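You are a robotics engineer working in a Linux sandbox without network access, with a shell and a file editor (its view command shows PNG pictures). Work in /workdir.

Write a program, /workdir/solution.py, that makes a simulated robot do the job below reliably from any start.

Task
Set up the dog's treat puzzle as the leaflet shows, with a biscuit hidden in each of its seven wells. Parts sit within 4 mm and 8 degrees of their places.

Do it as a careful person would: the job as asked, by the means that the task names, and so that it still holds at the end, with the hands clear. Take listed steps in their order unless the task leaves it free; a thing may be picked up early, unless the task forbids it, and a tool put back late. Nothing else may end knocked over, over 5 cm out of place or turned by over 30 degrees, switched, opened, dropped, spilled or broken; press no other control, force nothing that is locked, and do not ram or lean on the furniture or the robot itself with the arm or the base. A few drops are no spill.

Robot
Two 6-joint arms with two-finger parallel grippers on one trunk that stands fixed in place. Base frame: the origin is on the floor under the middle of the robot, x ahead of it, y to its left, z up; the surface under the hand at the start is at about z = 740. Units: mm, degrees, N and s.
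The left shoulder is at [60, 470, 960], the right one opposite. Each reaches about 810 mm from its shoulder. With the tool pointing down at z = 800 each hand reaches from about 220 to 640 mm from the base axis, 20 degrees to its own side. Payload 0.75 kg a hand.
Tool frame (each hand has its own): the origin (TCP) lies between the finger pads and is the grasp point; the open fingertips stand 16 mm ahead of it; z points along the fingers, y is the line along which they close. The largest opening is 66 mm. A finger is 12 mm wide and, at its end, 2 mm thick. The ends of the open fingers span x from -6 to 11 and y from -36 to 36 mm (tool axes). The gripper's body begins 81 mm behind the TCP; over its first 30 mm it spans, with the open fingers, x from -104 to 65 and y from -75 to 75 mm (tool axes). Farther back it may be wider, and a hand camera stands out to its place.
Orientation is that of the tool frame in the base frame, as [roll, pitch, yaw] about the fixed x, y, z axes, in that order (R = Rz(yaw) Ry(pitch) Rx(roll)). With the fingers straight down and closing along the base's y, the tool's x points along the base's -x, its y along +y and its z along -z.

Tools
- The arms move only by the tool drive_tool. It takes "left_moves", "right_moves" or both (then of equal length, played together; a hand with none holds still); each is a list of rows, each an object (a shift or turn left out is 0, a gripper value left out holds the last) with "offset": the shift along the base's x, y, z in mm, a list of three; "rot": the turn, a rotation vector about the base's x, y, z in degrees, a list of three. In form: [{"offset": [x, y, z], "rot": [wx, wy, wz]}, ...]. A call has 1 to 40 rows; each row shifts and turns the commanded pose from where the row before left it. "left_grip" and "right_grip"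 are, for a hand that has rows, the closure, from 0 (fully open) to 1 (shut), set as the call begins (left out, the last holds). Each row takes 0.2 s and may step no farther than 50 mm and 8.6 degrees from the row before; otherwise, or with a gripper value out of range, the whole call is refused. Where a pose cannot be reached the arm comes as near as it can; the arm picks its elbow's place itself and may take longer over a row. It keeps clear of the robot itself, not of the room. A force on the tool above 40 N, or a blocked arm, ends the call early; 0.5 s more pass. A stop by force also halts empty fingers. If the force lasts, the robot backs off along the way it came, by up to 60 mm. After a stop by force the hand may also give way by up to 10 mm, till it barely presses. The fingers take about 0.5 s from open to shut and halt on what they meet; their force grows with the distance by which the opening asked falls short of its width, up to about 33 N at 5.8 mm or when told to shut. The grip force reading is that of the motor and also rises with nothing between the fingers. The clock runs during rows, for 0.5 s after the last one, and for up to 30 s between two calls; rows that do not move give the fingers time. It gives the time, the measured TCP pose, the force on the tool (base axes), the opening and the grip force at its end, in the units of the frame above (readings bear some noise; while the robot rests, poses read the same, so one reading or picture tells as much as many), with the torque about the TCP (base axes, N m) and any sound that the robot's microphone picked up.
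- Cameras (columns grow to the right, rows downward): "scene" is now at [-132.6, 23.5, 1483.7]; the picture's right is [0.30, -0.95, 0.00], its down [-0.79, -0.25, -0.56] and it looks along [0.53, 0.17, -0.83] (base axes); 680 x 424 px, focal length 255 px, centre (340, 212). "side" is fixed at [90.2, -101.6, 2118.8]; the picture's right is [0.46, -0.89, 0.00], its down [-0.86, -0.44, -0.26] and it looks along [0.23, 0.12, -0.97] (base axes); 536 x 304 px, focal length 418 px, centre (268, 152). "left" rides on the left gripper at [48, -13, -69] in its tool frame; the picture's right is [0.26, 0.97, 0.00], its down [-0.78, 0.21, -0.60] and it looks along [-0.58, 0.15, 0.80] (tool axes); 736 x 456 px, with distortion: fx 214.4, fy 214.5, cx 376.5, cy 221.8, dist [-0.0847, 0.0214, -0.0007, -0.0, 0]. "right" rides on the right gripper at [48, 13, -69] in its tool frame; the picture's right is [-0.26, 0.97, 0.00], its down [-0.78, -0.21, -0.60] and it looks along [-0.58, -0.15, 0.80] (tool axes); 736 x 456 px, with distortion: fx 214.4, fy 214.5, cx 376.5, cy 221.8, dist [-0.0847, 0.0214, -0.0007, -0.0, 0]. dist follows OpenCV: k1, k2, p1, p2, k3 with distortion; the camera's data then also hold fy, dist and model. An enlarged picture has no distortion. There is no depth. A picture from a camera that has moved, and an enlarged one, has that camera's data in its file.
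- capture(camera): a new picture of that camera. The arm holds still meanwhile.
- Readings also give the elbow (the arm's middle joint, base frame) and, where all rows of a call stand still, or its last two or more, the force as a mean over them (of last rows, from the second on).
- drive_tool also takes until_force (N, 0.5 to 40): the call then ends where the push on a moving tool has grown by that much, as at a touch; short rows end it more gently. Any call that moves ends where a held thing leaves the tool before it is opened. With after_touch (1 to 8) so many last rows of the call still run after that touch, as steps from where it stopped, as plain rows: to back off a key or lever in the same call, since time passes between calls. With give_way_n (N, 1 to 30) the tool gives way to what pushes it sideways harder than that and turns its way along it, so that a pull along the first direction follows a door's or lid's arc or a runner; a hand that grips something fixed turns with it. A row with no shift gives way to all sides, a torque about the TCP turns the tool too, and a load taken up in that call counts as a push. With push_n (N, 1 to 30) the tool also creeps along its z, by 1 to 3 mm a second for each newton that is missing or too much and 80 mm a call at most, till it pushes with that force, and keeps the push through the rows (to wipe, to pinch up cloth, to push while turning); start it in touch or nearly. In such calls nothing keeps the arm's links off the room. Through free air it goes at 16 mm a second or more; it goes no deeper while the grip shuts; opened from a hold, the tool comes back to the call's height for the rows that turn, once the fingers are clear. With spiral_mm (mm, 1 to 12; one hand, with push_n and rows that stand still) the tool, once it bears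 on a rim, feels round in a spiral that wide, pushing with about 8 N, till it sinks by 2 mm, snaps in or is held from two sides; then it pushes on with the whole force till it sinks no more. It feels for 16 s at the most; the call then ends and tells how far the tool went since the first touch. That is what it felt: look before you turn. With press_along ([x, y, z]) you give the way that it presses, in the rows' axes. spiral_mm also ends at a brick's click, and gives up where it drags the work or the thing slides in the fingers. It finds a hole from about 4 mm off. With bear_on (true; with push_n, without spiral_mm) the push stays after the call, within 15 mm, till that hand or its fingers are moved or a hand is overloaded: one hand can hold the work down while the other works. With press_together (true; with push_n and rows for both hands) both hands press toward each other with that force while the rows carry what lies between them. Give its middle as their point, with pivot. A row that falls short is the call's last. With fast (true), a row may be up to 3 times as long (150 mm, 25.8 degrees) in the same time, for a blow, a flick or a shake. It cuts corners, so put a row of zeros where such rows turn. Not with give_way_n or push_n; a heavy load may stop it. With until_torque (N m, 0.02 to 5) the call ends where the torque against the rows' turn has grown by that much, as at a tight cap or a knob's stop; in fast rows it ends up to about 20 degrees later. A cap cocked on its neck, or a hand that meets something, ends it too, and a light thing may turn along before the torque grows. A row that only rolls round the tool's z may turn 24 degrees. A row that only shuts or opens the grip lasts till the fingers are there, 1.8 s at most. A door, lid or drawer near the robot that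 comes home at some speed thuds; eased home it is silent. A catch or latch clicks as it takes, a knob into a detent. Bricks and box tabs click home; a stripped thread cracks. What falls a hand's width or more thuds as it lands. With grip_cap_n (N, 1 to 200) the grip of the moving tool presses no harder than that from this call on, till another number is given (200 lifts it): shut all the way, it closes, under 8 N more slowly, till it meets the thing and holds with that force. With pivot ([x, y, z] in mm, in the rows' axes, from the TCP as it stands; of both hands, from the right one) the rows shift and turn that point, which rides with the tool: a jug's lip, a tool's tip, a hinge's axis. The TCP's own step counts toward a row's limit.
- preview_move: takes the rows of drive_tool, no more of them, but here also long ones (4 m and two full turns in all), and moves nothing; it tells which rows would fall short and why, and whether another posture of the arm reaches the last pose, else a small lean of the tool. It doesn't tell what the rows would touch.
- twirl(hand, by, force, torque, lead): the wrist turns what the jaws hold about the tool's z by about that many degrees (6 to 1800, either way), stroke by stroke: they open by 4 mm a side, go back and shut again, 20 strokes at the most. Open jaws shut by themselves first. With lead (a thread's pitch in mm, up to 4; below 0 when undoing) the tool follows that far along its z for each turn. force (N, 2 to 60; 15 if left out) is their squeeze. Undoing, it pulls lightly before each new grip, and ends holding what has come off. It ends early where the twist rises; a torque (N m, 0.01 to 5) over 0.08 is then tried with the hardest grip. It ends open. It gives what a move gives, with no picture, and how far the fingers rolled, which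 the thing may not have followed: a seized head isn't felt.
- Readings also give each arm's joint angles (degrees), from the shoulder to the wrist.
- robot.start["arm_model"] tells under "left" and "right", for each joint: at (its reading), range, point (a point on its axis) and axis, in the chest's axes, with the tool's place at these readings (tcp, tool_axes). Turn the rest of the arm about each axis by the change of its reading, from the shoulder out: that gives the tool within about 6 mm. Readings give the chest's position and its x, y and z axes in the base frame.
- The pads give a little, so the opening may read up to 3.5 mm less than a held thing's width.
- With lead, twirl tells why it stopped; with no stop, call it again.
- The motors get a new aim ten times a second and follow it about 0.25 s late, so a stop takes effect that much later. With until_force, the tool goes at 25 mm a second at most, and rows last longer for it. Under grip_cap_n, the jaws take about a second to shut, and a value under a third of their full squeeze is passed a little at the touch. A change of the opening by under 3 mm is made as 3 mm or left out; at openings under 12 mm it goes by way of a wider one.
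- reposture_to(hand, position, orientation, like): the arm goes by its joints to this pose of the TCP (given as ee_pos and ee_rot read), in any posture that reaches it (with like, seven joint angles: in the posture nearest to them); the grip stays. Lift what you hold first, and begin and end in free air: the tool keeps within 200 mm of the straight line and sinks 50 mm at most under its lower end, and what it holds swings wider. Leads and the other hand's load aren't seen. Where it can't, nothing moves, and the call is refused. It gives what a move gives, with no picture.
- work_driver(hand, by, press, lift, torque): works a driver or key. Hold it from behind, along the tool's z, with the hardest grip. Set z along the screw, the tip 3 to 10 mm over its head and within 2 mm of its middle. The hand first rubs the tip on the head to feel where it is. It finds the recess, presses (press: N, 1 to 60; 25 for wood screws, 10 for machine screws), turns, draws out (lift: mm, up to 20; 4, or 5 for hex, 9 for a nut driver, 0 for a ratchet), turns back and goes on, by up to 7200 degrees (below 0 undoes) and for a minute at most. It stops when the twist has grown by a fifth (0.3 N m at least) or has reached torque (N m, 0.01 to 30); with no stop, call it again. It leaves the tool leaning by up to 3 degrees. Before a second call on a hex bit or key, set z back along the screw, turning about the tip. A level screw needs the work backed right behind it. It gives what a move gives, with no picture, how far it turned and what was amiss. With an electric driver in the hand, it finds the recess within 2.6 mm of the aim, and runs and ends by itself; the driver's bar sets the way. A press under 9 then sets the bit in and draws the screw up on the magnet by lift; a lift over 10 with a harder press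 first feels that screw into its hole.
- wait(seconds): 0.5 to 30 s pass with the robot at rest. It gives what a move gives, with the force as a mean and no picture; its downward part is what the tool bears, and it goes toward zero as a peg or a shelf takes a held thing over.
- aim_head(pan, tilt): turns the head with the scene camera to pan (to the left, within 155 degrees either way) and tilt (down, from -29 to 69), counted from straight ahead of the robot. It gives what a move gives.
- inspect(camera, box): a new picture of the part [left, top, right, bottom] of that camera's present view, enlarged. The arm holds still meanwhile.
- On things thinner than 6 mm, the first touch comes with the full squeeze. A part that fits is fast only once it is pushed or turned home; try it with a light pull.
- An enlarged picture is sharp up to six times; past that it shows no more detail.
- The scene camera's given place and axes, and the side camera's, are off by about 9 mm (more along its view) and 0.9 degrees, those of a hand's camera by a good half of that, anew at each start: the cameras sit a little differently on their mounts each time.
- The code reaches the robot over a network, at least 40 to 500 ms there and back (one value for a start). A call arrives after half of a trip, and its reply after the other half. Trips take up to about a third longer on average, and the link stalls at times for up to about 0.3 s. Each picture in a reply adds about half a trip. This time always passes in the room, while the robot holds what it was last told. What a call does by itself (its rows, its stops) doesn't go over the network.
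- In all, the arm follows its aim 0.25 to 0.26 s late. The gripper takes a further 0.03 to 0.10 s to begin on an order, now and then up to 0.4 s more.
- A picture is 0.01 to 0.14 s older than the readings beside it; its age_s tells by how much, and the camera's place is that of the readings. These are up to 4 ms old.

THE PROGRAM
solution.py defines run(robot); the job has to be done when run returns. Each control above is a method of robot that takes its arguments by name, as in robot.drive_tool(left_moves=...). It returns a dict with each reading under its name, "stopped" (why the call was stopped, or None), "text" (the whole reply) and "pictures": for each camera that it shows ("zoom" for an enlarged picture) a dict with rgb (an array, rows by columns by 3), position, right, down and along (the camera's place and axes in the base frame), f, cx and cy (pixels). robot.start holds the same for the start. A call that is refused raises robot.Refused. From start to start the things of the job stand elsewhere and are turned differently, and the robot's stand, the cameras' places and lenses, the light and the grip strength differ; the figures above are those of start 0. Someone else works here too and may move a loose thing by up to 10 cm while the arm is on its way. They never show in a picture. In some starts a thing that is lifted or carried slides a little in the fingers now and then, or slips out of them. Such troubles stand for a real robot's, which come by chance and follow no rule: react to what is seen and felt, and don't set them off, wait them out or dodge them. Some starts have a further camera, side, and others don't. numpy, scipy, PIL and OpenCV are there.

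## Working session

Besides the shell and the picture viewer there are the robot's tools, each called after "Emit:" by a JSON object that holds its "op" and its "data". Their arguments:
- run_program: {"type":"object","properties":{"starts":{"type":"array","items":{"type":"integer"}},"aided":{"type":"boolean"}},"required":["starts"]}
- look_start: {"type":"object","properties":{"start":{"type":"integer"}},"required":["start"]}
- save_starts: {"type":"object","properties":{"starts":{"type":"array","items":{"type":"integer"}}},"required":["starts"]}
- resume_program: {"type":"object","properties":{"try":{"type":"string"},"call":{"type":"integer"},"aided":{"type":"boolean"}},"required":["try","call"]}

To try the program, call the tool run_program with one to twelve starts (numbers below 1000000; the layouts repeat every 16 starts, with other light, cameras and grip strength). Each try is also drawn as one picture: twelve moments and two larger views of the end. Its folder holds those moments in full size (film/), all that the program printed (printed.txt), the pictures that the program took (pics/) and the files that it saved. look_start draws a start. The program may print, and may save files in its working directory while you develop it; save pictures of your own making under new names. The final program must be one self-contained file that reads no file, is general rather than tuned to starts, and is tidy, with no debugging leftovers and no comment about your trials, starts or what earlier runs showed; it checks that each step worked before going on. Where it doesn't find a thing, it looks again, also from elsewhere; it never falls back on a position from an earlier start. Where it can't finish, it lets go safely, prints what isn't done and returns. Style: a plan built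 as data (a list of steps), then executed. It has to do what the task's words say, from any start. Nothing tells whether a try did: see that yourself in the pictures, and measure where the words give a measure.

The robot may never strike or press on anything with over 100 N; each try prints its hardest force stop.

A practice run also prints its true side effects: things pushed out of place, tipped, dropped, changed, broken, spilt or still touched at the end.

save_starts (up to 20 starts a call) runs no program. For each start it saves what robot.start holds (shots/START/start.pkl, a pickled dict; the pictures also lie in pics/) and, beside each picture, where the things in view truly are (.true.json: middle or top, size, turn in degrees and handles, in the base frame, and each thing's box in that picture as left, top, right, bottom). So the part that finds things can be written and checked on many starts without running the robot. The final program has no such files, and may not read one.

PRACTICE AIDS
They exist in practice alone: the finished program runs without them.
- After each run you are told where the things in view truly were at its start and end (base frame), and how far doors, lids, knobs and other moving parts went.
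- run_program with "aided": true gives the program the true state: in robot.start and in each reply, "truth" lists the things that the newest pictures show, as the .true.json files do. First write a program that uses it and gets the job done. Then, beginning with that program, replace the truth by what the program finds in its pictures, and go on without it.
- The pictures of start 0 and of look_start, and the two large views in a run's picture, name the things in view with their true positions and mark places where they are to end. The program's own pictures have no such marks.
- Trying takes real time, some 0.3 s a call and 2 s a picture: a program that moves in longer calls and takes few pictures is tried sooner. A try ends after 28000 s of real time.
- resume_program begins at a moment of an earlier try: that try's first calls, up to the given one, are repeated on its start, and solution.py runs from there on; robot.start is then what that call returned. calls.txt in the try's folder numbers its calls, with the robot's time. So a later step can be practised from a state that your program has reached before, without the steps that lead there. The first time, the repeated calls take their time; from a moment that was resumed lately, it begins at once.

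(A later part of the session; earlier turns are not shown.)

```bash
cd /workdir; cat > show_truth.py <<'E'
import json,glob,pickle
for s in range(16):
    th={}
    for f in glob.glob(f'shots/{s}/pics/*.true.json'):
        for t in json.load(open(f))['things']:
            th[(t['name'],tuple(t['centre']))]=t
    d=pickle.load(open(f'shots/{s}/start.pkl','rb'))
    print('---',s,list(d['pictures']),d['head pan, tilt'],d['left_ee_pos'],d['right_ee_pos'],d['pictures']['scene']['position'],d['pictures']['scene']['f'], d['chest position'])
    for k in sorted(th):
        t=th[k]; print('   ',t['name'],t['centre'],t['size'],t['yaw'],t['tilt'],t['foot_top_z'])
E
python3 show_truth.py
```

```text
--- 0 ['scene', 'right', 'left', 'side'] [17.6, 56.1] [271.5, 103.1, 1059.0] [325.9, -139.2, 1043.2] [-132.6   23.5 1483.7] 255.3 [0.1, 0.0, 960.2]
    blue sliding cover [296.0, 189.0, 759.0] [53.0, 56.0, 27.0] 117.0 10 [740.0, 779.0]
    bone stop block [440.0, 300.0, 761.0] [53.0, 56.0, 28.0] -91.0 0 [747.0, 775.0]
    dog puzzle board [458.0, -20.0, 759.0] [260.0, 176.0, 39.0] -89.0 0 [740.0, 778.0]
    green hiding cup [280.0, -264.0, 762.0] [44.0, 44.0, 45.0] 30.0 0 [740.0, 785.0]
    green hiding cup [597.0, 100.0, 762.0] [44.0, 44.0, 45.0] -91.0 0 [740.0, 785.0]
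    orange hiding cup [360.0, 445.0, 762.0] [44.0, 44.0, 45.0] -4.0 0 [740.0, 785.0]
    orange hiding cup [601.0, -141.0, 762.0] [44.0, 44.0, 45.0] -91.0 0 [740.0, 785.0]
    red sliding cover [586.0, 297.0, 759.0] [53.0, 56.0, 27.0] -25.0 9 [740.0, 778.0]
    round dog biscuit [297.0, -40.0, 747.0] [26.0, 26.0, 15.0] -101.0 0 [740.0, 755.0]
    round dog biscuit [302.0, -101.0, 747.0] [26.0, 26.0, 15.0] 102.0 0 [740.0, 755.0]
    round dog biscuit [337.0, -145.0, 747.0] [26.0, 26.0, 15.0] -177.0 0 [740.0, 755.0]
    round dog biscuit [402.0, -280.0, 754.0] [26.0, 26.0, 15.0] 90.0 0 [747.0, 762.0]
    round dog biscuit [418.0, -236.0, 754.0] [26.0, 26.0, 15.0] 137.0 0 [747.0, 762.0]
    round dog biscuit [456.0, -317.0, 754.0] [26.0, 26.0, 15.0] -144.0 0 [747.0, 762.0]
    round dog biscuit [527.0, -290.0, 754.0] [26.0, 26.0, 15.0] -160.0 0 [747.0, 762.0]
    yellow sliding cover [298.0, 96.0, 753.0] [53.0, 56.0, 27.0] 115.0 0 [740.0, 767.0]
--- 1 ['scene', 'right', 'left', 'side'] [-21.1, 57.7] [347.5, 66.0, 961.1] [415.5, -246.4, 1022.4] [-136.   -27.4 1481.4] 293.7 [-0.2, 0.2, 959.9]
    blue sliding cover [289.0, 274.0, 758.0] [53.0, 56.0, 27.0] 89.0 10 [740.0, 776.0]
    bone stop block [502.0, 234.0, 761.0] [53.0, 56.0, 28.0] -112.0 0 [747.0, 775.0]
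    dog puzzle board [440.0, -57.0, 759.0] [260.0, 176.0, 39.0] -89.0 0 [740.0, 778.0]
    green hiding cup [631.0, -422.0, 762.0] [44.0, 44.0, 45.0] -127.0 0 [740.0, 785.0]
    green hiding cup [699.0, 220.0, 762.0] [44.0, 44.0, 45.0] -46.0 0 [740.0, 785.0]
    orange hiding cup [282.0, 59.0, 762.0] [44.0, 44.0, 45.0] -97.0 0 [740.0, 785.0]
    orange hiding cup [375.0, -238.0, 769.0] [44.0, 44.0, 45.0] -119.0 0 [747.0, 792.0]
    red sliding cover [658.0, 337.0, 753.0] [53.0, 56.0, 27.0] -134.0 0 [740.0, 767.0]
    round dog biscuit [293.0, -399.0, 747.0] [26.0, 26.0, 15.0] 166.0 0 [740.0, 755.0]
    round dog biscuit [299.0, -487.0, 747.0] [26.0, 26.0, 15.0] -125.0 0 [740.0, 755.0]
    round dog biscuit [308.0, -174.0, 747.0] [26.0, 26.0, 15.0] 131.0 0 [740.0, 755.0]
    round dog biscuit [402.0, -330.0, 754.0] [26.0, 26.0, 15.0] 90.0 0 [747.0, 762.0]
    round dog biscuit [458.0, -371.0, 754.0] [26.0, 26.0, 15.0] -20.0 0 [747.0, 762.0]
    round dog biscuit [507.0, -354.0, 754.0] [26.0, 26.0, 15.0] -65.0 0 [747.0, 762.0]
    round dog biscuit [548.0, -520.0, 747.0] [26.0, 26.0, 15.0] 123.0 0 [740.0, 755.0]
    yellow sliding cover [415.0, 144.0, 760.0] [53.0, 56.0, 27.0] 136.0 0 [747.0, 774.0]
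--- 2 ['scene', 'right', 'left', 'side'] [-6.9, 45.4] [275.4, 92.3, 1071.5] [371.1, -192.7, 1010.7] [-117.7  -10.7 1499.3] 259.2 [0.1, -0.0, 960.1]
    blue sliding cover [304.0, 90.0, 753.0] [53.0, 56.0, 27.0] 13.0 0 [740.0, 767.0]
    bone stop block [375.0, 369.0, 758.0] [53.0, 56.0, 28.0] 66.0 6 [740.0, 776.0]
    dog puzzle board [444.0, 6.0, 759.0] [260.0, 176.0, 39.0] -90.0 0 [740.0, 778.0]
    green hiding cup [282.0, -177.0, 762.0] [44.0, 44.0, 45.0] -68.0 0 [740.0, 785.0]
    green hiding cup [711.0, 240.0, 762.0] [44.0, 44.0, 45.0] 35.0 0 [740.0, 785.0]
    orange hiding cup [560.0, 383.0, 762.0] [44.0, 44.0, 45.0] 41.0 0 [740.0, 785.0]
    orange hiding cup [702.0, -342.0, 762.0] [44.0, 44.0, 45.0] -113.0 0 [740.0, 785.0]
    red sliding cover [530.0, 278.0, 760.0] [53.0, 56.0, 27.0] 44.0 0 [747.0, 774.0]
    round dog biscuit [290.0, -432.0, 747.0] [26.0, 26.0, 15.0] -110.0 0 [740.0, 755.0]
    round dog biscuit [307.0, -80.0, 747.0] [26.0, 26.0, 15.0] 148.0 0 [740.0, 755.0]
    round dog biscuit [402.0, -280.0, 754.0] [26.0, 26.0, 15.0] 90.0 0 [747.0, 762.0]
    round dog biscuit [406.0, -470.0, 747.0] [26.0, 26.0, 15.0] 121.0 0 [740.0, 755.0]
    round dog biscuit [473.0, -332.0, 754.0] [26.0, 26.0, 15.0] -152.0 0 [747.0, 762.0]
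    round dog biscuit [527.0, -236.0, 754.0] [26.0, 26.0, 15.0] 84.0 0 [747.0, 762.0]
    round dog biscuit [558.0, -169.0, 751.0] [26.0, 26.0, 15.0] 157.0 20 [738.0, 764.0]
    yellow sliding cover [344.0, 244.0, 760.0] [53.0, 56.0, 27.0] -170.0 0 [747.0, 774.0]
--- 3 ['scene', 'right', 'left', 'side'] [6.7, 46.2] [266.8, 115.7, 1081.7] [323.0, -145.6, 1007.4] [-118.5   10.3 1498.1] 322.3 [-0.1, 0.1, 959.8]
    blue sliding cover [691.0, 418.0, 753.0] [53.0, 56.0, 27.0] 65.0 0 [740.0, 767.0]
    bone stop block [682.0, 270.0, 754.0] [53.0, 56.0, 28.0] -125.0 0 [740.0, 768.0]
    dog puzzle board [450.0, -10.0, 759.0] [260.0, 176.0, 39.0] -90.0 0 [740.0, 778.0]
    green hiding cup [445.0, 454.0, 762.0] [44.0, 44.0, 45.0] 18.0 0 [740.0, 785.0]
    green hiding cup [618.0, -79.0, 762.0] [44.0, 44.0, 45.0] -6.0 0 [740.0, 785.0]
    orange hiding cup [337.0, 175.0, 769.0] [44.0, 44.0, 45.0] -177.0 0 [747.0, 792.0]
    orange hiding cup [472.0, -274.0, 769.0] [44.0, 44.0, 45.0] -119.0 0 [747.0, 792.0]
    red sliding cover [490.0, 162.0, 760.0] [53.0, 56.0, 27.0] -93.0 0 [747.0, 774.0]
    round dog biscuit [269.0, -188.0, 747.0] [26.0, 26.0, 15.0] 57.0 0 [740.0, 755.0]
    round dog biscuit [340.0, -455.0, 747.0] [26.0, 26.0, 15.0] 177.0 0 [740.0, 755.0]
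    round dog biscuit [402.0, -280.0, 754.0] [26.0, 26.0, 15.0] 90.0 0 [747.0, 762.0]
    round dog biscuit [416.0, -213.0, 754.0] [26.0, 26.0, 15.0] -107.0 0 [747.0, 762.0]
    round dog biscuit [443.0, -391.0, 751.0] [26.0, 26.0, 15.0] 70.0 20 [738.0, 764.0]
    round dog biscuit [526.0, -372.0, 754.0] [26.0, 26.0, 15.0] 35.0 0 [747.0, 762.0]
    round dog biscuit [747.0, -461.0, 747.0] [26.0, 26.0, 15.0] -108.0 0 [740.0, 755.0]
    yellow sliding cover [309.0, 94.0, 753.0] [53.0, 56.0, 27.0] 135.0 0 [740.0, 767.0]
--- 4 ['scene', 'right', 'left', 'side'] [-16.6, 38.4] [347.0, 71.1, 1025.5] [450.6, -314.8, 992.9] [-114.9  -27.3 1510.8] 288.4 [-0.0, -0.1, 960.1]
    blue sliding cover [725.0, 202.0, 753.0] [53.0, 56.0, 27.0] 13.0 0 [740.0, 767.0]
    bone stop block [540.0, 195.0, 761.0] [53.0, 56.0, 28.0] -90.0 0 [747.0, 775.0]
    dog puzzle board [561.0, -120.0, 759.0] [260.0, 176.0, 39.0] -91.0 0 [740.0, 778.0]
    green hiding cup [624.0, 310.0, 762.0] [44.0, 44.0, 45.0] 159.0 0 [740.0, 785.0]
    green hiding cup [655.0, -458.0, 769.0] [44.0, 44.0, 45.0] -61.0 0 [747.0, 792.0]
    orange hiding cup [385.0, -350.0, 762.0] [44.0, 44.0, 45.0] 89.0 0 [740.0, 785.0]
    orange hiding cup [479.0, 321.0, 762.0] [44.0, 44.0, 45.0] 21.0 0 [740.0, 785.0]
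    red sliding cover [587.0, 82.0, 760.0] [53.0, 56.0, 27.0] -3.0 0 [747.0, 774.0]
    round dog biscuit [408.0, -163.0, 747.0] [26.0, 26.0, 15.0] -165.0 0 [740.0, 755.0]
    round dog biscuit [446.0, -357.0, 754.0] [26.0, 26.0, 15.0] -34.0 0 [747.0, 762.0]
    round dog biscuit [456.0, -577.0, 747.0] [26.0, 26.0, 15.0] 113.0 0 [740.0, 755.0]
    round dog biscuit [474.0, -488.0, 752.0] [26.0, 26.0, 15.0] 84.0 23 [739.0, 764.0]
    round dog biscuit [502.0, -380.0, 754.0] [26.0, 26.0, 15.0] 90.0 0 [747.0, 762.0]
    round dog biscuit [631.0, -626.0, 747.0] [26.0, 26.0, 15.0] -8.0 0 [740.0, 755.0]
    round dog biscuit [648.0, -286.0, 754.0] [26.0, 26.0, 15.0] 116.0 0 [747.0, 762.0]
    yellow sliding cover [421.0, 98.0, 760.0] [53.0, 56.0, 27.0] 29.0 0 [747.0, 774.0]
--- 5 ['scene', 'right', 'left', 'side'] [1.8, 43.2] [310.2, 171.4, 1076.1] [344.7, -79.3, 1020.6] [-115.     3.  1502.9] 288.9 [0.0, 0.1, 959.9]
    blue sliding cover [668.0, 268.0, 753.0] [53.0, 56.0, 27.0] 98.0 0 [740.0, 767.0]
    bone stop block [583.0, 473.0, 758.0] [53.0, 56.0, 28.0] 82.0 8 [740.0, 776.0]
    dog puzzle board [500.0, 90.0, 759.0] [260.0, 176.0, 39.0] -90.0 0 [740.0, 778.0]
    green hiding cup [389.0, 529.0, 762.0] [44.0, 44.0, 45.0] -150.0 0 [740.0, 785.0]
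    green hiding cup [719.0, -382.0, 762.0] [44.0, 44.0, 45.0] -75.0 0 [740.0, 785.0]
    orange hiding cup [351.0, 172.0, 762.0] [44.0, 44.0, 45.0] -58.0 0 [740.0, 785.0]
    orange hiding cup [478.0, -354.0, 762.0] [44.0, 44.0, 45.0] -61.0 0 [740.0, 785.0]
    red sliding cover [564.0, 295.0, 760.0] [53.0, 56.0, 27.0] -28.0 0 [747.0, 774.0]
    round dog biscuit [342.0, -21.0, 747.0] [26.0, 26.0, 15.0] -18.0 0 [740.0, 755.0]
    round dog biscuit [394.0, -401.0, 747.0] [26.0, 26.0, 15.0] 98.0 0 [740.0, 755.0]
    round dog biscuit [401.0, -92.0, 754.0] [26.0, 26.0, 15.0] -165.0 0 [747.0, 762.0]
    round dog biscuit [452.0, -180.0, 754.0] [26.0, 26.0, 15.0] 90.0 0 [747.0, 762.0]
    round dog biscuit [492.0, -126.0, 754.0] [26.0, 26.0, 15.0] 92.0 0 [747.0, 762.0]
    round dog biscuit [570.0, -133.0, 754.0] [26.0, 26.0, 15.0] 62.0 0 [747.0, 762.0]
    round dog biscuit [592.0, -189.0, 754.0] [26.0, 26.0, 15.0] 67.0 0 [747.0, 762.0]
    yellow sliding cover [360.0, 58.0, 753.0] [53.0, 56.0, 27.0] -27.0 0 [740.0, 767.0]
--- 6 ['scene', 'right', 'left', 'side'] [-1.3, 41.5] [288.2, 37.8, 1041.2] [376.6, -245.1, 1022.9] [-113.5   -2.1 1505.7] 257.0 [0.0, 0.0, 959.9]
    blue sliding cover [318.0, 432.0, 753.0] [53.0, 56.0, 27.0] 76.0 0 [740.0, 767.0]
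    bone stop block [542.0, 254.0, 761.0] [53.0, 56.0, 28.0] 129.0 0 [747.0, 775.0]
    dog puzzle board [474.0, -19.0, 759.0] [260.0, 176.0, 39.0] -86.0 0 [740.0, 778.0]
    green hiding cup [461.0, -227.0, 769.0] [44.0, 44.0, 45.0] 16.0 0 [747.0, 792.0]
    green hiding cup [682.0, 463.0, 762.0] [44.0, 44.0, 45.0] 117.0 0 [740.0, 785.0]
    orange hiding cup [332.0, -298.0, 769.0] [44.0, 44.0, 45.0] -24.0 0 [747.0, 792.0]
    orange hiding cup [441.0, 209.0, 769.0] [44.0, 44.0, 45.0] -115.0 0 [747.0, 792.0]
    red sliding cover [319.0, 73.0, 753.0] [53.0, 56.0, 27.0] -9.0 0 [740.0, 767.0]
    round dog biscuit [275.0, -392.0, 747.0] [26.0, 26.0, 15.0] 76.0 0 [740.0, 755.0]
    round dog biscuit [324.0, -82.0, 747.0] [26.0, 26.0, 15.0] 8.0 0 [740.0, 755.0]
    round dog biscuit [329.0, -375.0, 754.0] [26.0, 26.0, 15.0] 59.0 0 [747.0, 762.0]
    round dog biscuit [336.0, -467.0, 747.0] [26.0, 26.0, 15.0] -31.0 0 [740.0, 755.0]
    round dog biscuit [402.0, -280.0, 754.0] [26.0, 26.0, 15.0] 90.0 0 [747.0, 762.0]
    round dog biscuit [534.0, -476.0, 747.0] [26.0, 26.0, 15.0] 98.0 0 [740.0, 755.0]
    round dog biscuit [605.0, -497.0, 747.0] [26.0, 26.0, 15.0] 166.0 0 [740.0, 755.0]
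    yellow sliding cover [350.0, 174.0, 760.0] [53.0, 56.0, 27.0] -67.0 0 [747.0, 774.0]
--- 7 ['scene', 'right', 'left', 'side'] [-2.0, 58.8] [382.2, 169.3, 985.8] [331.0, -124.0, 1036.3] [-132.4   -2.7 1480. ] 276.8 [0.1, -0.1, 959.9]
    blue sliding cover [440.0, 205.0, 760.0] [53.0, 56.0, 27.0] -90.0 0 [747.0, 774.0]
    bone stop block [440.0, 295.0, 761.0] [53.0, 56.0, 28.0] -90.0 0 [747.0, 775.0]
    dog puzzle board [439.0, -5.0, 759.0] [260.0, 176.0, 39.0] -97.0 0 [740.0, 778.0]
    green hiding cup [585.0, -83.0, 762.0] [44.0, 44.0, 45.0] -9.0 0 [740.0, 785.0]
    green hiding cup [705.0, 231.0, 762.0] [44.0, 44.0, 45.0] -3.0 0 [740.0, 785.0]
    orange hiding cup [341.0, -431.0, 762.0] [44.0, 44.0, 45.0] 58.0 0 [740.0, 785.0]
    orange hiding cup [597.0, 53.0, 762.0] [44.0, 44.0, 45.0] -75.0 0 [740.0, 785.0]
    red sliding cover [380.0, 469.0, 753.0] [53.0, 56.0, 27.0] 88.0 0 [740.0, 767.0]
    round dog biscuit [283.0, -202.0, 747.0] [26.0, 26.0, 15.0] -122.0 0 [740.0, 755.0]
    round dog biscuit [289.0, -37.0, 747.0] [26.0, 26.0, 15.0] 57.0 0 [740.0, 755.0]
    round dog biscuit [296.0, -101.0, 747.0] [26.0, 26.0, 15.0] -88.0 0 [740.0, 755.0]
    round dog biscuit [402.0, -280.0, 754.0] [26.0, 26.0, 15.0] 90.0 0 [747.0, 762.0]
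    round dog biscuit [487.0, -507.0, 747.0] [26.0, 26.0, 15.0] 160.0 0 [740.0, 755.0]
    round dog biscuit [562.0, -337.0, 754.0] [26.0, 26.0, 15.0] 34.0 0 [747.0, 762.0]
    round dog biscuit [579.0, -186.0, 751.0] [26.0, 26.0, 15.0] -159.0 22 [738.0, 765.0]
    yellow sliding cover [522.0, 215.0, 760.0] [53.0, 56.0, 27.0] 78.0 0 [747.0, 774.0]
--- 8 ['scene', 'right', 'left', 'side'] [4.1, 50.4] [349.3, 59.5, 1013.6] [363.7, -205.8, 1005.0] [-122.4    6.1 1491.7] 287.8 [0.1, 0.0, 959.9]
    blue sliding cover [485.0, 234.0, 760.0] [53.0, 56.0, 27.0] 74.0 0 [747.0, 774.0]
    bone stop block [455.0, 504.0, 754.0] [53.0, 56.0, 28.0] -96.0 0 [740.0, 768.0]
    dog puzzle board [450.0, -10.0, 759.0] [260.0, 176.0, 39.0] -90.0 0 [740.0, 778.0]
    green hiding cup [523.0, -216.0, 769.0] [44.0, 44.0, 45.0] 155.0 0 [747.0, 792.0]
    green hiding cup [589.0, 57.0, 762.0] [44.0, 44.0, 45.0] -119.0 0 [740.0, 785.0]
    orange hiding cup [477.0, -322.0, 769.0] [44.0, 44.0, 45.0] 3.0 0 [747.0, 792.0]
    orange hiding cup [593.0, -70.0, 762.0] [44.0, 44.0, 45.0] -101.0 0 [740.0, 785.0]
    red sliding cover [338.0, 206.0, 760.0] [53.0, 56.0, 27.0] 76.0 0 [747.0, 774.0]
    round dog biscuit [285.0, -249.0, 747.0] [26.0, 26.0, 15.0] -138.0 0 [740.0, 755.0]
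    round dog biscuit [306.0, -39.0, 747.0] [26.0, 26.0, 15.0] -2.0 0 [740.0, 755.0]
    round dog biscuit [314.0, -89.0, 747.0] [26.0, 26.0, 15.0] -179.0 0 [740.0, 755.0]
    round dog biscuit [393.0, -462.0, 747.0] [26.0, 26.0, 15.0] -167.0 0 [740.0, 755.0]
    round dog biscuit [402.0, -280.0, 754.0] [26.0, 26.0, 15.0] 90.0 0 [747.0, 762.0]
    round dog biscuit [597.0, -501.0, 747.0] [26.0, 26.0, 15.0] 177.0 0 [740.0, 755.0]
    round dog biscuit [669.0, -330.0, 747.0] [26.0, 26.0, 15.0] -38.0 0 [740.0, 755.0]
    yellow sliding cover [304.0, 89.0, 753.0] [53.0, 56.0, 27.0] -19.0 0 [740.0, 767.0]
--- 9 ['scene', 'right', 'left', 'side'] [12.6, 47.9] [402.9, 183.7, 962.8] [267.4, -113.0, 1067.7] [-121.7   19.  1495.5] 259.9 [-0.2, -0.0, 960.1]
    blue sliding cover [421.0, 189.0, 760.0] [53.0, 56.0, 27.0] -88.0 0 [747.0, 774.0]
    bone stop block [337.0, 425.0, 754.0] [53.0, 56.0, 28.0] 86.0 0 [740.0, 768.0]
    dog puzzle board [450.0, -10.0, 759.0] [260.0, 176.0, 39.0] -90.0 0 [740.0, 778.0]
    green hiding cup [528.0, 320.0, 769.0] [44.0, 44.0, 45.0] 102.0 0 [747.0, 792.0]
    green hiding cup [707.0, -286.0, 762.0] [44.0, 44.0, 45.0] -21.0 0 [740.0, 785.0]
    orange hiding cup [276.0, 252.0, 768.0] [44.0, 44.0, 45.0] 169.0 19 [738.0, 798.0]
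    orange hiding cup [572.0, -460.0, 762.0] [44.0, 44.0, 45.0] 26.0 0 [740.0, 785.0]
    red sliding cover [457.0, 390.0, 753.0] [53.0, 56.0, 27.0] 14.0 0 [740.0, 767.0]
    round dog biscuit [284.0, -252.0, 747.0] [26.0, 26.0, 15.0] -63.0 0 [740.0, 755.0]
    round dog biscuit [311.0, -122.0, 747.0] [26.0, 26.0, 15.0] 156.0 0 [740.0, 755.0]
    round dog biscuit [404.0, -291.0, 754.0] [26.0, 26.0, 15.0] 90.0 0 [747.0, 762.0]
    round dog biscuit [431.0, -342.0, 754.0] [26.0, 26.0, 15.0] 72.0 0 [747.0, 762.0]
    round dog biscuit [491.0, -265.0, 754.0] [26.0, 26.0, 15.0] 147.0 0 [747.0, 762.0]
    round dog biscuit [576.0, -71.0, 747.0] [26.0, 26.0, 15.0] -153.0 0 [740.0, 755.0]
    round dog biscuit [612.0, -189.0, 747.0] [26.0, 26.0, 15.0] -6.0 0 [740.0, 755.0]
    yellow sliding cover [315.0, -56.0, 753.0] [53.0, 56.0, 27.0] -6.0 0 [740.0, 767.0]
--- 10 ['scene', 'right', 'left', 'side'] [-4.0, 60.0] [347.0, 73.0, 1025.1] [304.2, -180.7, 1089.5] [-134.1   -5.1 1478.5] 319.3 [-0.0, 0.1, 959.9]
    blue sliding cover [664.0, 307.0, 753.0] [53.0, 56.0, 27.0] -42.0 0 [740.0, 767.0]
    bone stop block [484.0, 308.0, 761.0] [53.0, 56.0, 28.0] -136.0 0 [747.0, 775.0]
    dog puzzle board [453.0, -7.0, 759.0] [260.0, 176.0, 39.0] -91.0 0 [740.0, 778.0]
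    green hiding cup [388.0, 406.0, 762.0] [44.0, 44.0, 45.0] -169.0 0 [740.0, 785.0]
    green hiding cup [511.0, -547.0, 762.0] [44.0, 44.0, 45.0] 137.0 0 [740.0, 785.0]
    orange hiding cup [281.0, -342.0, 762.0] [44.0, 44.0, 45.0] -153.0 0 [740.0, 785.0]
    orange hiding cup [557.0, 177.0, 769.0] [44.0, 44.0, 45.0] 139.0 0 [747.0, 792.0]
    red sliding cover [483.0, 201.0, 760.0] [53.0, 56.0, 27.0] -10.0 0 [747.0, 774.0]
    round dog biscuit [311.0, -120.0, 747.0] [26.0, 26.0, 15.0] -135.0 0 [740.0, 755.0]
    round dog biscuit [386.0, -531.0, 747.0] [26.0, 26.0, 15.0] 127.0 0 [740.0, 755.0]
    round dog biscuit [404.0, -278.0, 754.0] [26.0, 26.0, 15.0] 88.0 0 [747.0, 762.0]
    round dog biscuit [499.0, -241.0, 754.0] [26.0, 26.0, 15.0] -175.0 0 [747.0, 762.0]
    round dog biscuit [542.0, -261.0, 754.0] [26.0, 26.0, 15.0] 66.0 0 [747.0, 762.0]
    round dog biscuit [580.0, -196.0, 752.0] [26.0, 26.0, 15.0] -145.0 29 [737.0, 767.0]
    round dog biscuit [704.0, -335.0, 747.0] [26.0, 26.0, 15.0] 165.0 0 [740.0, 755.0]
    yellow sliding cover [297.0, 324.0, 759.0] [53.0, 56.0, 27.0] -21.0 11 [740.0, 779.0]
--- 11 ['scene', 'right', 'left', 'side'] [7.6, 45.1] [361.4, 210.3, 1054.2] [346.6, -71.3, 1036.1] [-117.5   12.  1499.9] 284.3 [-0.0, 0.2, 959.9]
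    blue sliding cover [400.0, 276.0, 760.0] [53.0, 56.0, 27.0] 115.0 0 [747.0, 774.0]
    bone stop block [297.0, 356.0, 760.0] [53.0, 56.0, 28.0] 149.0 10 [740.0, 780.0]
    dog puzzle board [439.0, 31.0, 759.0] [260.0, 176.0, 39.0] -86.0 0 [740.0, 778.0]
    green hiding cup [628.0, 491.0, 762.0] [44.0, 44.0, 45.0] -28.0 0 [740.0, 785.0]
    green hiding cup [630.0, -509.0, 762.0] [44.0, 44.0, 45.0] 153.0 0 [740.0, 785.0]
    orange hiding cup [443.0, -159.0, 769.0] [44.0, 44.0, 45.0] -148.0 0 [747.0, 792.0]
    orange hiding cup [707.0, 385.0, 762.0] [44.0, 44.0, 45.0] -108.0 0 [740.0, 785.0]
    red sliding cover [454.0, 491.0, 753.0] [53.0, 56.0, 27.0] 104.0 0 [740.0, 767.0]
    round dog biscuit [270.0, -184.0, 747.0] [26.0, 26.0, 15.0] 65.0 0 [740.0, 755.0]
    round dog biscuit [289.0, -285.0, 747.0] [26.0, 26.0, 15.0] 63.0 0 [740.0, 755.0]
    round dog biscuit [293.0, -74.0, 747.0] [26.0, 26.0, 15.0] 64.0 0 [740.0, 755.0]
    round dog biscuit [402.0, -230.0, 754.0] [26.0, 26.0, 15.0] 90.0 0 [747.0, 762.0]
    round dog biscuit [475.0, -220.0, 754.0] [26.0, 26.0, 15.0] -87.0 0 [747.0, 762.0]
    round dog biscuit [504.0, -295.0, 754.0] [26.0, 26.0, 15.0] 162.0 0 [747.0, 762.0]
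    round dog biscuit [595.0, -92.0, 747.0] [26.0, 26.0, 15.0] -16.0 0 [740.0, 755.0]
    yellow sliding cover [315.0, 214.0, 760.0] [53.0, 56.0, 27.0] 82.0 0 [747.0, 774.0]
--- 12 ['scene', 'right', 'left', 'side'] [4.4, 47.5] [269.8, 106.9, 1072.8] [324.0, -143.7, 1049.6] [-119.4    6.8 1496.2] 270.8 [-0.0, -0.1, 959.9]
    blue sliding cover [526.0, 230.0, 760.0] [53.0, 56.0, 27.0] 131.0 0 [747.0, 774.0]
    bone stop block [647.0, 153.0, 754.0] [53.0, 56.0, 28.0] -101.0 0 [740.0, 768.0]
    dog puzzle board [502.0, 33.0, 759.0] [260.0, 176.0, 39.0] -90.0 0 [740.0, 778.0]
    green hiding cup [309.0, -282.0, 762.0] [44.0, 44.0, 45.0] 24.0 0 [740.0, 785.0]
    green hiding cup [496.0, 343.0, 769.0] [44.0, 44.0, 45.0] -122.0 0 [747.0, 792.0]
    orange hiding cup [486.0, -428.0, 762.0] [44.0, 44.0, 45.0] -52.0 0 [740.0, 785.0]
    orange hiding cup [672.0, 422.0, 762.0] [44.0, 44.0, 45.0] -177.0 0 [740.0, 785.0]
    red sliding cover [364.0, 437.0, 753.0] [53.0, 56.0, 27.0] -146.0 0 [740.0, 767.0]
    round dog biscuit [342.0, 70.0, 747.0] [26.0, 26.0, 15.0] 180.0 0 [740.0, 755.0]
    round dog biscuit [358.0, -8.0, 747.0] [26.0, 26.0, 15.0] -75.0 0 [740.0, 755.0]
    round dog biscuit [390.0, -421.0, 747.0] [26.0, 26.0, 15.0] -143.0 0 [740.0, 755.0]
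    round dog biscuit [452.0, -230.0, 754.0] [26.0, 26.0, 15.0] 90.0 0 [747.0, 762.0]
    round dog biscuit [498.0, -297.0, 754.0] [26.0, 26.0, 15.0] -41.0 0 [747.0, 762.0]
    round dog biscuit [570.0, -383.0, 747.0] [26.0, 26.0, 15.0] 12.0 0 [740.0, 755.0]
    round dog biscuit [726.0, -237.0, 747.0] [26.0, 26.0, 15.0] -155.0 0 [740.0, 755.0]
    yellow sliding cover [366.0, 234.0, 760.0] [53.0, 56.0, 27.0] -148.0 0 [747.0, 774.0]
--- 13 ['scene', 'right', 'left', 'side'] [-4.4, 62.0] [272.8, 100.0, 1059.0] [313.0, -166.5, 1062.6] [-136.8   -5.3 1476. ] 275.8 [0.1, -0.1, 959.9]
    blue sliding cover [487.0, 180.0, 760.0] [53.0, 56.0, 27.0] 25.0 0 [747.0, 774.0]
    bone stop block [465.0, 461.0, 754.0] [53.0, 56.0, 28.0] -98.0 0 [740.0, 768.0]
    dog puzzle board [475.0, -13.0, 759.0] [260.0, 176.0, 39.0] -83.0 0 [740.0, 778.0]
    green hiding cup [552.0, -215.0, 769.0] [44.0, 44.0, 45.0] 76.0 0 [747.0, 792.0]
    green hiding cup [557.0, 292.0, 769.0] [44.0, 44.0, 45.0] -9.0 0 [747.0, 792.0]
    orange hiding cup [536.0, -378.0, 769.0] [44.0, 44.0, 45.0] 39.0 0 [747.0, 792.0]
    orange hiding cup [638.0, 392.0, 762.0] [44.0, 44.0, 45.0] -68.0 0 [740.0, 785.0]
    red sliding cover [310.0, 201.0, 760.0] [53.0, 56.0, 27.0] -116.0 0 [747.0, 774.0]
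    round dog biscuit [274.0, -264.0, 747.0] [26.0, 26.0, 15.0] -23.0 0 [740.0, 755.0]
    round dog biscuit [302.0, -130.0, 747.0] [26.0, 26.0, 15.0] -116.0 0 [740.0, 755.0]
    round dog biscuit [328.0, -59.0, 747.0] [26.0, 26.0, 15.0] -17.0 0 [740.0, 755.0]
    round dog biscuit [395.0, -386.0, 752.0] [26.0, 26.0, 15.0] -177.0 30 [739.0, 766.0]
    round dog biscuit [399.0, -491.0, 747.0] [26.0, 26.0, 15.0] 17.0 0 [740.0, 755.0]
    round dog biscuit [402.0, -280.0, 754.0] [26.0, 26.0, 15.0] 90.0 0 [747.0, 762.0]
    round dog biscuit [441.0, -545.0, 747.0] [26.0, 26.0, 15.0] 139.0 0 [740.0, 755.0]
    yellow sliding cover [319.0, 76.0, 753.0] [53.0, 56.0, 27.0] -5.0 0 [740.0, 767.0]
--- 14 ['scene', 'right', 'left', 'side'] [4.5, 53.1] [393.6, 250.9, 1001.8] [280.2, -73.3, 962.4] [-125.6    6.4 1487.8] 305.2 [0.1, -0.0, 960.1]
    blue sliding cover [440.0, 205.0, 760.0] [53.0, 56.0, 27.0] -90.0 0 [747.0, 774.0]
    bone stop block [340.0, 348.0, 760.0] [53.0, 56.0, 28.0] -77.0 11 [740.0, 780.0]
    dog puzzle board [446.0, 11.0, 759.0] [260.0, 176.0, 39.0] -90.0 0 [740.0, 778.0]
    green hiding cup [554.0, 359.0, 766.0] [44.0, 44.0, 45.0] 1.0 11 [740.0, 793.0]
    green hiding cup [603.0, 51.0, 762.0] [44.0, 44.0, 45.0] -32.0 0 [740.0, 785.0]
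    orange hiding cup [506.0, -302.0, 769.0] [44.0, 44.0, 45.0] -149.0 0 [747.0, 792.0]
    orange hiding cup [604.0, 126.0, 762.0] [44.0, 44.0, 45.0] 80.0 0 [740.0, 785.0]
    red sliding cover [309.0, 223.0, 760.0] [53.0, 56.0, 27.0] -83.0 0 [747.0, 774.0]
    round dog biscuit [272.0, -142.0, 747.0] [26.0, 26.0, 15.0] -76.0 0 [740.0, 755.0]
    round dog biscuit [286.0, 85.0, 747.0] [26.0, 26.0, 15.0] -48.0 0 [740.0, 755.0]
    round dog biscuit [317.0, -322.0, 754.0] [26.0, 26.0, 15.0] -39.0 0 [747.0, 762.0]
    round dog biscuit [318.0, -19.0, 747.0] [26.0, 26.0, 15.0] -52.0 0 [740.0, 755.0]
    round dog biscuit [402.0, -280.0, 754.0] [26.0, 26.0, 15.0] 90.0 0 [747.0, 762.0]
    round dog biscuit [451.0, -475.0, 747.0] [26.0, 26.0, 15.0] -103.0 0 [740.0, 755.0]
    round dog biscuit [645.0, -482.0, 747.0] [26.0, 26.0, 15.0] 153.0 0 [740.0, 755.0]
    yellow sliding cover [461.0, 444.0, 753.0] [53.0, 56.0, 27.0] -112.0 0 [740.0, 767.0]
--- 15 ['scene', 'right', 'left', 'side'] [-17.2, 43.9] [342.0, 92.9, 1027.9] [436.6, -326.3, 994.5] [-119.7  -27.1 1501.8] 305.7 [0.0, -0.1, 960.0]
    blue sliding cover [519.0, 131.0, 760.0] [53.0, 56.0, 27.0] 77.0 0 [747.0, 774.0]
    bone stop block [413.0, 213.0, 761.0] [53.0, 56.0, 28.0] -70.0 0 [747.0, 775.0]
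    dog puzzle board [450.0, -110.0, 759.0] [260.0, 176.0, 39.0] -90.0 0 [740.0, 778.0]
    green hiding cup [377.0, 299.0, 762.0] [44.0, 44.0, 45.0] -53.0 0 [740.0, 785.0]
    green hiding cup [619.0, -167.0, 762.0] [44.0, 44.0, 45.0] 175.0 0 [740.0, 785.0]
    orange hiding cup [301.0, -22.0, 762.0] [44.0, 44.0, 45.0] -37.0 0 [740.0, 785.0]
    orange hiding cup [344.0, -272.0, 768.0] [44.0, 44.0, 45.0] 166.0 19 [738.0, 798.0]
    red sliding cover [518.0, 218.0, 760.0] [53.0, 56.0, 27.0] -178.0 0 [747.0, 774.0]
    round dog biscuit [277.0, -447.0, 747.0] [26.0, 26.0, 15.0] -28.0 0 [740.0, 755.0]
    round dog biscuit [354.0, -371.0, 754.0] [26.0, 26.0, 15.0] 107.0 0 [747.0, 762.0]
    round dog biscuit [402.0, -380.0, 754.0] [26.0, 26.0, 15.0] 90.0 0 [747.0, 762.0]
    round dog biscuit [532.0, -288.0, 754.0] [26.0, 26.0, 15.0] -49.0 0 [747.0, 762.0]
    round dog biscuit [563.0, -524.0, 747.0] [26.0, 26.0, 15.0] -125.0 0 [740.0, 755.0]
    round dog biscuit [632.0, -304.0, 747.0] [26.0, 26.0, 15.0] -70.0 0 [740.0, 755.0]
    round dog biscuit [676.0, -487.0, 747.0] [26.0, 26.0, 15.0] -94.0 0 [740.0, 755.0]
    yellow sliding cover [310.0, -129.0, 753.0] [53.0, 56.0, 27.0] -17.0 0 [740.0, 767.0]
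```

```bash
cd /workdir; cat > solution.py <<'E'
import numpy as np
def run(robot):
    s=robot.start
    print(s['text'])
    r=robot.drive_tool(left_moves=[{"offset":[0,30,0]}]*10, right_moves=[{"offset":[0,-30,0]}]*10)
    print(r['text'], list(r['pictures']))
    r=robot.aim_head(pan=0,tilt=45)
    print(r['text'], list(r['pictures']))
    r=robot.capture(camera='scene')
    p=r['pictures']['scene']
    def proj(X):
        d=np.array(X)-p['position']
        return p['cx']+p['f']*d@p['right']/(d@p['along']), p['cy']+p['f']*d@p['down']/(d@p['along'])
    for X,w in (([800,0,740],70),([458,-20,750],57),([720,60,740],35),([720,-60,740],35),([860,60,740],35),([860,-60,740],35)):
        u,v=proj(X)
        r=robot.inspect(camera='scene',box=[int(u-w),int(v-w*0.62),int(u+w),int(v+w*0.62)])
        print(r['text'],{k:(v if k!='rgb' else v.shape) for k,v in r['pictures']['zoom'].items()})
E
```

```text
(no output)
```

Emit:
{"op": "run_program", "data": {"starts": [0], "aided": true}}

```text
start 0: the program ran to its end; ended at 4 s after 9 calls; force stops 0; side effects: none; picture: runs/002_start0/film.png
truly, at the start (base frame, mm): dog puzzle board middle [458.0, -20.0, 759.0], turned -89.0 degrees; round dog biscuit middle [302.0, -101.0, 747.0], turned 102.0 degrees; round dog biscuit middle [527.0, -290.0, 754.0], turned -160.0 degrees; round dog biscuit middle [297.0, -40.0, 747.0], turned -101.0 degrees; round dog biscuit middle [456.0, -317.0, 754.0], turned -144.0 degrees; round dog biscuit middle [402.0, -280.0, 754.0], turned 90.0 degrees; round dog biscuit middle [337.0, -145.0, 747.0], turned -177.0 degrees; round dog biscuit middle [418.0, -236.0, 754.0], turned 137.0 degrees; blue sliding cover middle [296.0, 189.0, 759.0], turned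 117.0 degrees; red sliding cover middle [586.0, 297.0, 759.0], turned -25.0 degrees; yellow sliding cover middle [298.0, 96.0, 753.0], turned 115.0 degrees; bone stop block middle [440.0, 300.0, 761.0], turned -91.0 degrees; green hiding cup middle [597.0, 100.0, 762.0], turned -91.0 degrees; orange hiding cup middle [360.0, 445.0, 762.0], turned -4.0 degrees; orange hiding cup middle [601.0, -141.0, 762.0], turned -91.0 degrees; green hiding cup middle [280.0, -264.0, 762.0], turned 30.0 degrees
truly, at the end (base frame, mm): dog puzzle board middle [458.0, -20.0, 759.0], turned -89.0 degrees; round dog biscuit middle [302.0, -101.0, 747.0], turned 102.0 degrees; round dog biscuit middle [527.0, -290.0, 754.0], turned -160.0 degrees; round dog biscuit middle [297.0, -40.0, 747.0], turned -101.0 degrees; round dog biscuit middle [456.0, -317.0, 754.0], turned -144.0 degrees; round dog biscuit middle [402.0, -280.0, 754.0], turned 90.0 degrees; round dog biscuit middle [337.0, -145.0, 747.0], turned -177.0 degrees; round dog biscuit middle [418.0, -236.0, 754.0], turned 137.0 degrees; blue sliding cover middle [296.0, 189.0, 759.0], turned 117.0 degrees; red sliding cover middle [586.0, 297.0, 759.0], turned -25.0 degrees; yellow sliding cover middle [298.0, 96.0, 753.0], turned 115.0 degrees; bone stop block middle [440.0, 300.0, 761.0], turned -91.0 degrees; green hiding cup middle [597.0, 100.0, 762.0], turned -91.0 degrees; orange hiding cup middle [360.0, 445.0, 762.0], turned -4.0 degrees; orange hiding cup middle [601.0, -141.0, 762.0], turned -91.0 degrees; green hiding cup middle [280.0, -264.0, 762.0], turned 30.0 degrees
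_joint angles: [17.2, -25.2, 0.0, 113.8, 0.2, 92.0, 17.1]
left_elbow: [-11.0, 491.9, 1256.9]
right_ee_pos: [329.0, -438.4, 1044.4]
right_ee_rot: [-179.9, -1.1, -180.0]
right_wrist_force: [7.3, 1.4, 1.5]
right_moment: [-0.06, 0.09, -0.02]
right_finger_gap: 66.0
right_gripper_force: 0.1
right_joint angles: [6.6, -15.8, 0.0, 109.8, 0.0, 87.2, 6.6]
right_elbow: [36.0, -473.0, 1264.9]
chest position: [0.1, 0.0, 960.2]
chest axes: [[1.0, 0.0, 0.0], [0.0, 1.0, 0.0], [0.0, 0.0, 1.0]]
head pan, tilt: [0.1, 45.0] []
4.86 times; it has an f, cx and cy of its own {'position': array([-1.167e+02,  1.000e-01,  1.500e+03]), 'right': array([ 0.001, -1.   ,  0.   ]), 'down': array([-7.070e-01, -7.000e-04, -7.072e-01]), 'along': array([ 7.072e-01,  7.000e-04, -7.070e-01]), 'f': 1240.2, 'cx': 340.0, 'cy': 331.0, 'age_s': 0.05, 'rgb': (424, 680, 3)}
5.97 times; it has an f, cx and cy of its own {'position': array([-1.167e+02,  1.000e-01,  1.500e+03]), 'right': array([ 0.001, -1.   ,  0.   ]), 'down': array([-7.070e-01, -7.000e-04, -7.072e-01]), 'along': array([ 7.072e-01,  7.000e-04, -7.070e-01]), 'f': 1523.0, 'cx': 310.2, 'cy': 12.2, 'age_s': 0.03, 'rgb': (424, 680, 3)}
9.72 times; it has an f, cx and cy of its own {'position': array([-1.167e+02,  1.000e-01,  1.500e+03]), 'right': array([ 9.e-04, -1.e+00,  0.e+00]), 'down': array([-7.070e-01, -7.000e-04, -7.072e-01]), 'along': array([ 7.072e-01,  7.000e-04, -7.070e-01]), 'f': 2480.4, 'cx': 476.0, 'cy': 333.4, 'age_s': 0.02, 'rgb': (424, 680, 3)}
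9.72 times; it has an f, cx and cy of its own {'position': array([-1.167e+02,  1.000e-01,  1.500e+03]), 'right': array([ 9.e-04, -1.e+00,  0.e+00]), 'down': array([-7.070e-01, -7.000e-04, -7.072e-01]), 'along': array([ 7.072e-01,  7.000e-04, -7.070e-01]), 'f': 2480.4, 'cx': 213.7, 'cy': 333.4, 'age_s': 0.033, 'rgb': (424, 680, 3)}
9.72 times; it has an f, cx and cy of its own {'position': array([-1.167e+02,  1.000e-01,  1.500e+03]), 'right': array([ 9.e-04, -1.e+00,  0.e+00]), 'down': array([-7.070e-01, -7.000e-04, -7.072e-01]), 'along': array([ 7.072e-01,  7.000e-04, -7.070e-01]), 'f': 2480.4, 'cx': 466.3, 'cy': 527.7, 'age_s': 0.046, 'rgb': (424, 680, 3)}
9.72 times; it has an f, cx and cy of its own {'position': array([-1.167e+02,  1.000e-01,  1.500e+03]), 'right': array([ 9.e-04, -1.e+00,  0.e+00]), 'down': array([-7.070e-01, -7.000e-04, -7.072e-01]), 'along': array([ 7.072e-01,  7.000e-04, -7.070e-01]), 'f': 2480.4, 'cx': 223.4, 'cy': 527.7, 'age_s': 0.036, 'rgb': (424, 680, 3)}
```

```bash
cd /workdir; ls -R runs/002_start0; cat runs/002_start0/calls.txt; cat runs/002_start0/printed.txt | head -80
```

```text
runs/002_start0:
calls.txt
film
film.png
pics
printed.txt
solution.py

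runs/002_start0/film:
00_0s.png
01_0s.png
02_0s.png
03_4s.png
04_4s.png
05_4s.png
06_4s.png
07_4s.png
08_4s.png
09_4s.png
10_4s.png
11_4s.png

runs/002_start0/pics:
000_left.json
000_left.png
000_right.json
000_right.png
000_scene.json
000_scene.png
000_side.json
000_side.png
003_scene.json
003_scene.png
004_zoom.json
004_zoom.png
005_zoom.json
005_zoom.png
006_zoom.json
006_zoom.png
007_zoom.json
007_zoom.png
008_zoom.json
008_zoom.png
009_zoom.json
009_zoom.png
1 2.6 s drive_tool
2 3.8 s aim_head
3 3.9 s capture
4 4.0 s inspect
5 4.0 s inspect
6 4.1 s inspect
7 4.2 s inspect
8 4.3 s inspect
9 4.4 s inspect
time_s: 0.0
left_ee_pos: [271.5, 103.1, 1059.0]
left_ee_rot: [179.4, -0.4, 180.0]
left_wrist_force: [-0.3, 0.9, -0.3]
left_moment: [0.04, 0.01, 0.0]
left_finger_gap: 66.0
left_gripper_force: 0.2
left_joint angles: [60.0, 13.2, 0.0, 72.9, 0.0, 94.6, 60.0]
left_elbow: [122.8, 359.7, 1238.2]
right_ee_pos: [325.9, -139.2, 1043.2]
right_ee_rot: [-179.4, -0.4, -179.9]
right_wrist_force: [-0.8, -0.1, 0.7]
right_moment: [0.03, -0.01, 0.0]
right_finger_gap: 66.0
right_gripper_force: 0.0
right_joint angles: [51.2, 13.3, 0.0, 75.8, 0.0, 91.7, 51.1]
right_elbow: [140.0, -370.9, 1237.9]
chest position: [0.1, 0.0, 960.2]
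chest axes: [[1.0, 0.0, 0.0], [0.0, 1.0, 0.0], [0.0, 0.0, 1.0]]
head pan, tilt: [17.6, 56.1]
time_s: 2.6
left_ee_pos: [274.0, 401.5, 1064.8]
left_ee_rot: [-180.0, -0.5, 179.8]
left_wrist_force: [5.3, -2.2, 1.9]
left_moment: [0.01, -0.2, -0.01]
left_finger_gap: 66.0
left_gripper_force: 0.1
left_joint angles: [17.6, -25.1, 0.0, 113.7, 0.1, 92.0, 17.4]
left_elbow: [-10.1, 491.8, 1257.1]
right_ee_pos: [329.6, -437.7, 1044.5]
right_ee_rot: [-179.9, -1.1, -179.9]
right_wrist_force: [7.4, 1.7, 2.5]
right_moment: [-0.02, 0.05, -0.05]
right_finger_gap: 66.0
right_gripper_force: 0.1
right_joint angles: [6.8, -15.8, 0.0, 109.7, 0.0, 87.2, 6.6]
right_elbow: [36.0, -473.0, 1264.9]
left joints allow a turn about the tool's z of: [190.0, -150.0]
right joints allow a turn about the tool's z of: [160.0, -180.0]
chest position: [0.1, 0.0, 960.2]
chest axes: [[1.0, 0.0, 0.0], [0.0, 1.0, 0.0], [0.0, 0.0, 1.0]]
head pan, tilt: [17.6, 56.1] []
time_s: 3.8
left_ee_pos: [273.6, 403.0, 1064.3]
left_ee_rot: [-180.0, -0.6, 179.9]
left_wrist_force: [4.6, -2.6, 2.0]
left_moment: [0.0, -0.16, 0.0]
left_finger_gap: 66.0
left_gripper_force: 0.1
left_joint angles: [17.2, -25.2, 0.0, 113.8, 0.2, 92.0, 17.1]
left_elbow: [-11.0, 491.9, 1256.9]
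right_ee_pos: [329.0, -438.4, 1044.4]
right_ee_rot: [-179.9, -1.1, -180.0]
right_wrist_force: [7.3, 1.4, 1.5]
right_moment: [-0.06, 0.09, -0.02]
right_finger_gap: 66.0
right_gripper_force: 0.1
right_joint angles: [6.6, -15.8, 0.0, 109.8, 0.0, 87.2, 6.6]
right_elbow: [36.0, -473.0, 1264.9]
chest position: [0.1, 0.0, 960.2]
chest axes: [[1.0, 0.0, 0.0], [0.0, 1.0, 0.0], [0.0, 0.0, 1.0]]
head pan, tilt: [0.1, 45.0] []
4.86 times; it has an f, cx and cy of its own {'position': array([-1.167e+02,  1.000e-01,  1.500e+03]), 'right': array([ 0.001, -1.   ,  0.   ]), 'down': array([-7.070e-01, -7.000e-04, -7.072e-01]), 'along': array([ 7.072e-01,  7.000e-04, -7.070e-01]), 'f': 1240.2, 'cx': 340.0, 'cy': 331.0, 'age_s': 0.05, 'rgb': (424, 680, 3)}
5.97 times; it has an f, cx and cy of its own {'position': array([-1.167e+02,  1.000e-01,  1.500e+03]), 'right': array([ 0.001, -1.   ,  0.   ]), 'down': array([-7.070e-01, -7.000e-04, -7.072e-01]), 'along': array([ 7.072e-01,  7.000e-04, -7.070e-01]), 'f': 1523.0, 'cx': 310.2, 'cy': 12.2, 'age_s': 0.03, 'rgb': (424, 680, 3)}
9.72 times; it has an f, cx and cy of its own {'position': array([-1.167e+02,  1.000e-01,  1.500e+03]), 'right': array([ 9.e-04, -1.e+00,  0.e+00]), 'down': array([-7.070e-01, -7.000e-04, -7.072e-01]), 'along': array([ 7.072e-01,  7.000e-04, -7.070e-01]), 'f': 2480.4, 'cx': 476.0, 'cy': 333.4, 'age_s': 0.02, 'rgb': (424, 680, 3)}
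9.72 times; it has an f, cx and cy of its own {'position': array([-1.167e+02,  1.000e-01,  1.500e+03]), 'right': array([ 9.e-04, -1.e+00,  0.e+00]), 'down': array([-7.070e-01, -7.000e-04, -7.072e-01]), 'along': array([ 7.072e-01,  7.000e-04, -7.070e-01]), 'f': 2480.4, 'cx': 213.7, 'cy': 333.4, 'age_s': 0.033, 'rgb': (424, 680, 3)}
9.72 times; it has an f, cx and cy of its own {'position': array([-1.167e+02,  1.000e-01,  1.500e+03]), 'right': array([ 9.e-04, -1.e+00,  0.e+00]), 'down': array([-7.070e-01, -7.000e-04, -7.072e-01]), 'along': array([ 7.072e-01,  7.000e-04, -7.070e-01]), 'f': 2480.4, 'cx': 466.3, 'cy': 527.7, 'age_s': 0.046, 'rgb': (424, 680, 3)}
9.72 times; it has an f, cx and cy of its own {'position': array([-1.167e+02,  1.000e-01,  1.500e+03]), 'right': array([ 9.e-04, -1.e+00,  0.e+00]), 'down': array([-7.070e-01, -7.000e-04, -7.072e-01]), 'along': array([ 7.072e-01,  7.000e-04, -7.070e-01]), 'f': 2480.4, 'cx': 223.4, 'cy': 527.7, 'age_s': 0.036, 'rgb': (424, 680, 3)}
```

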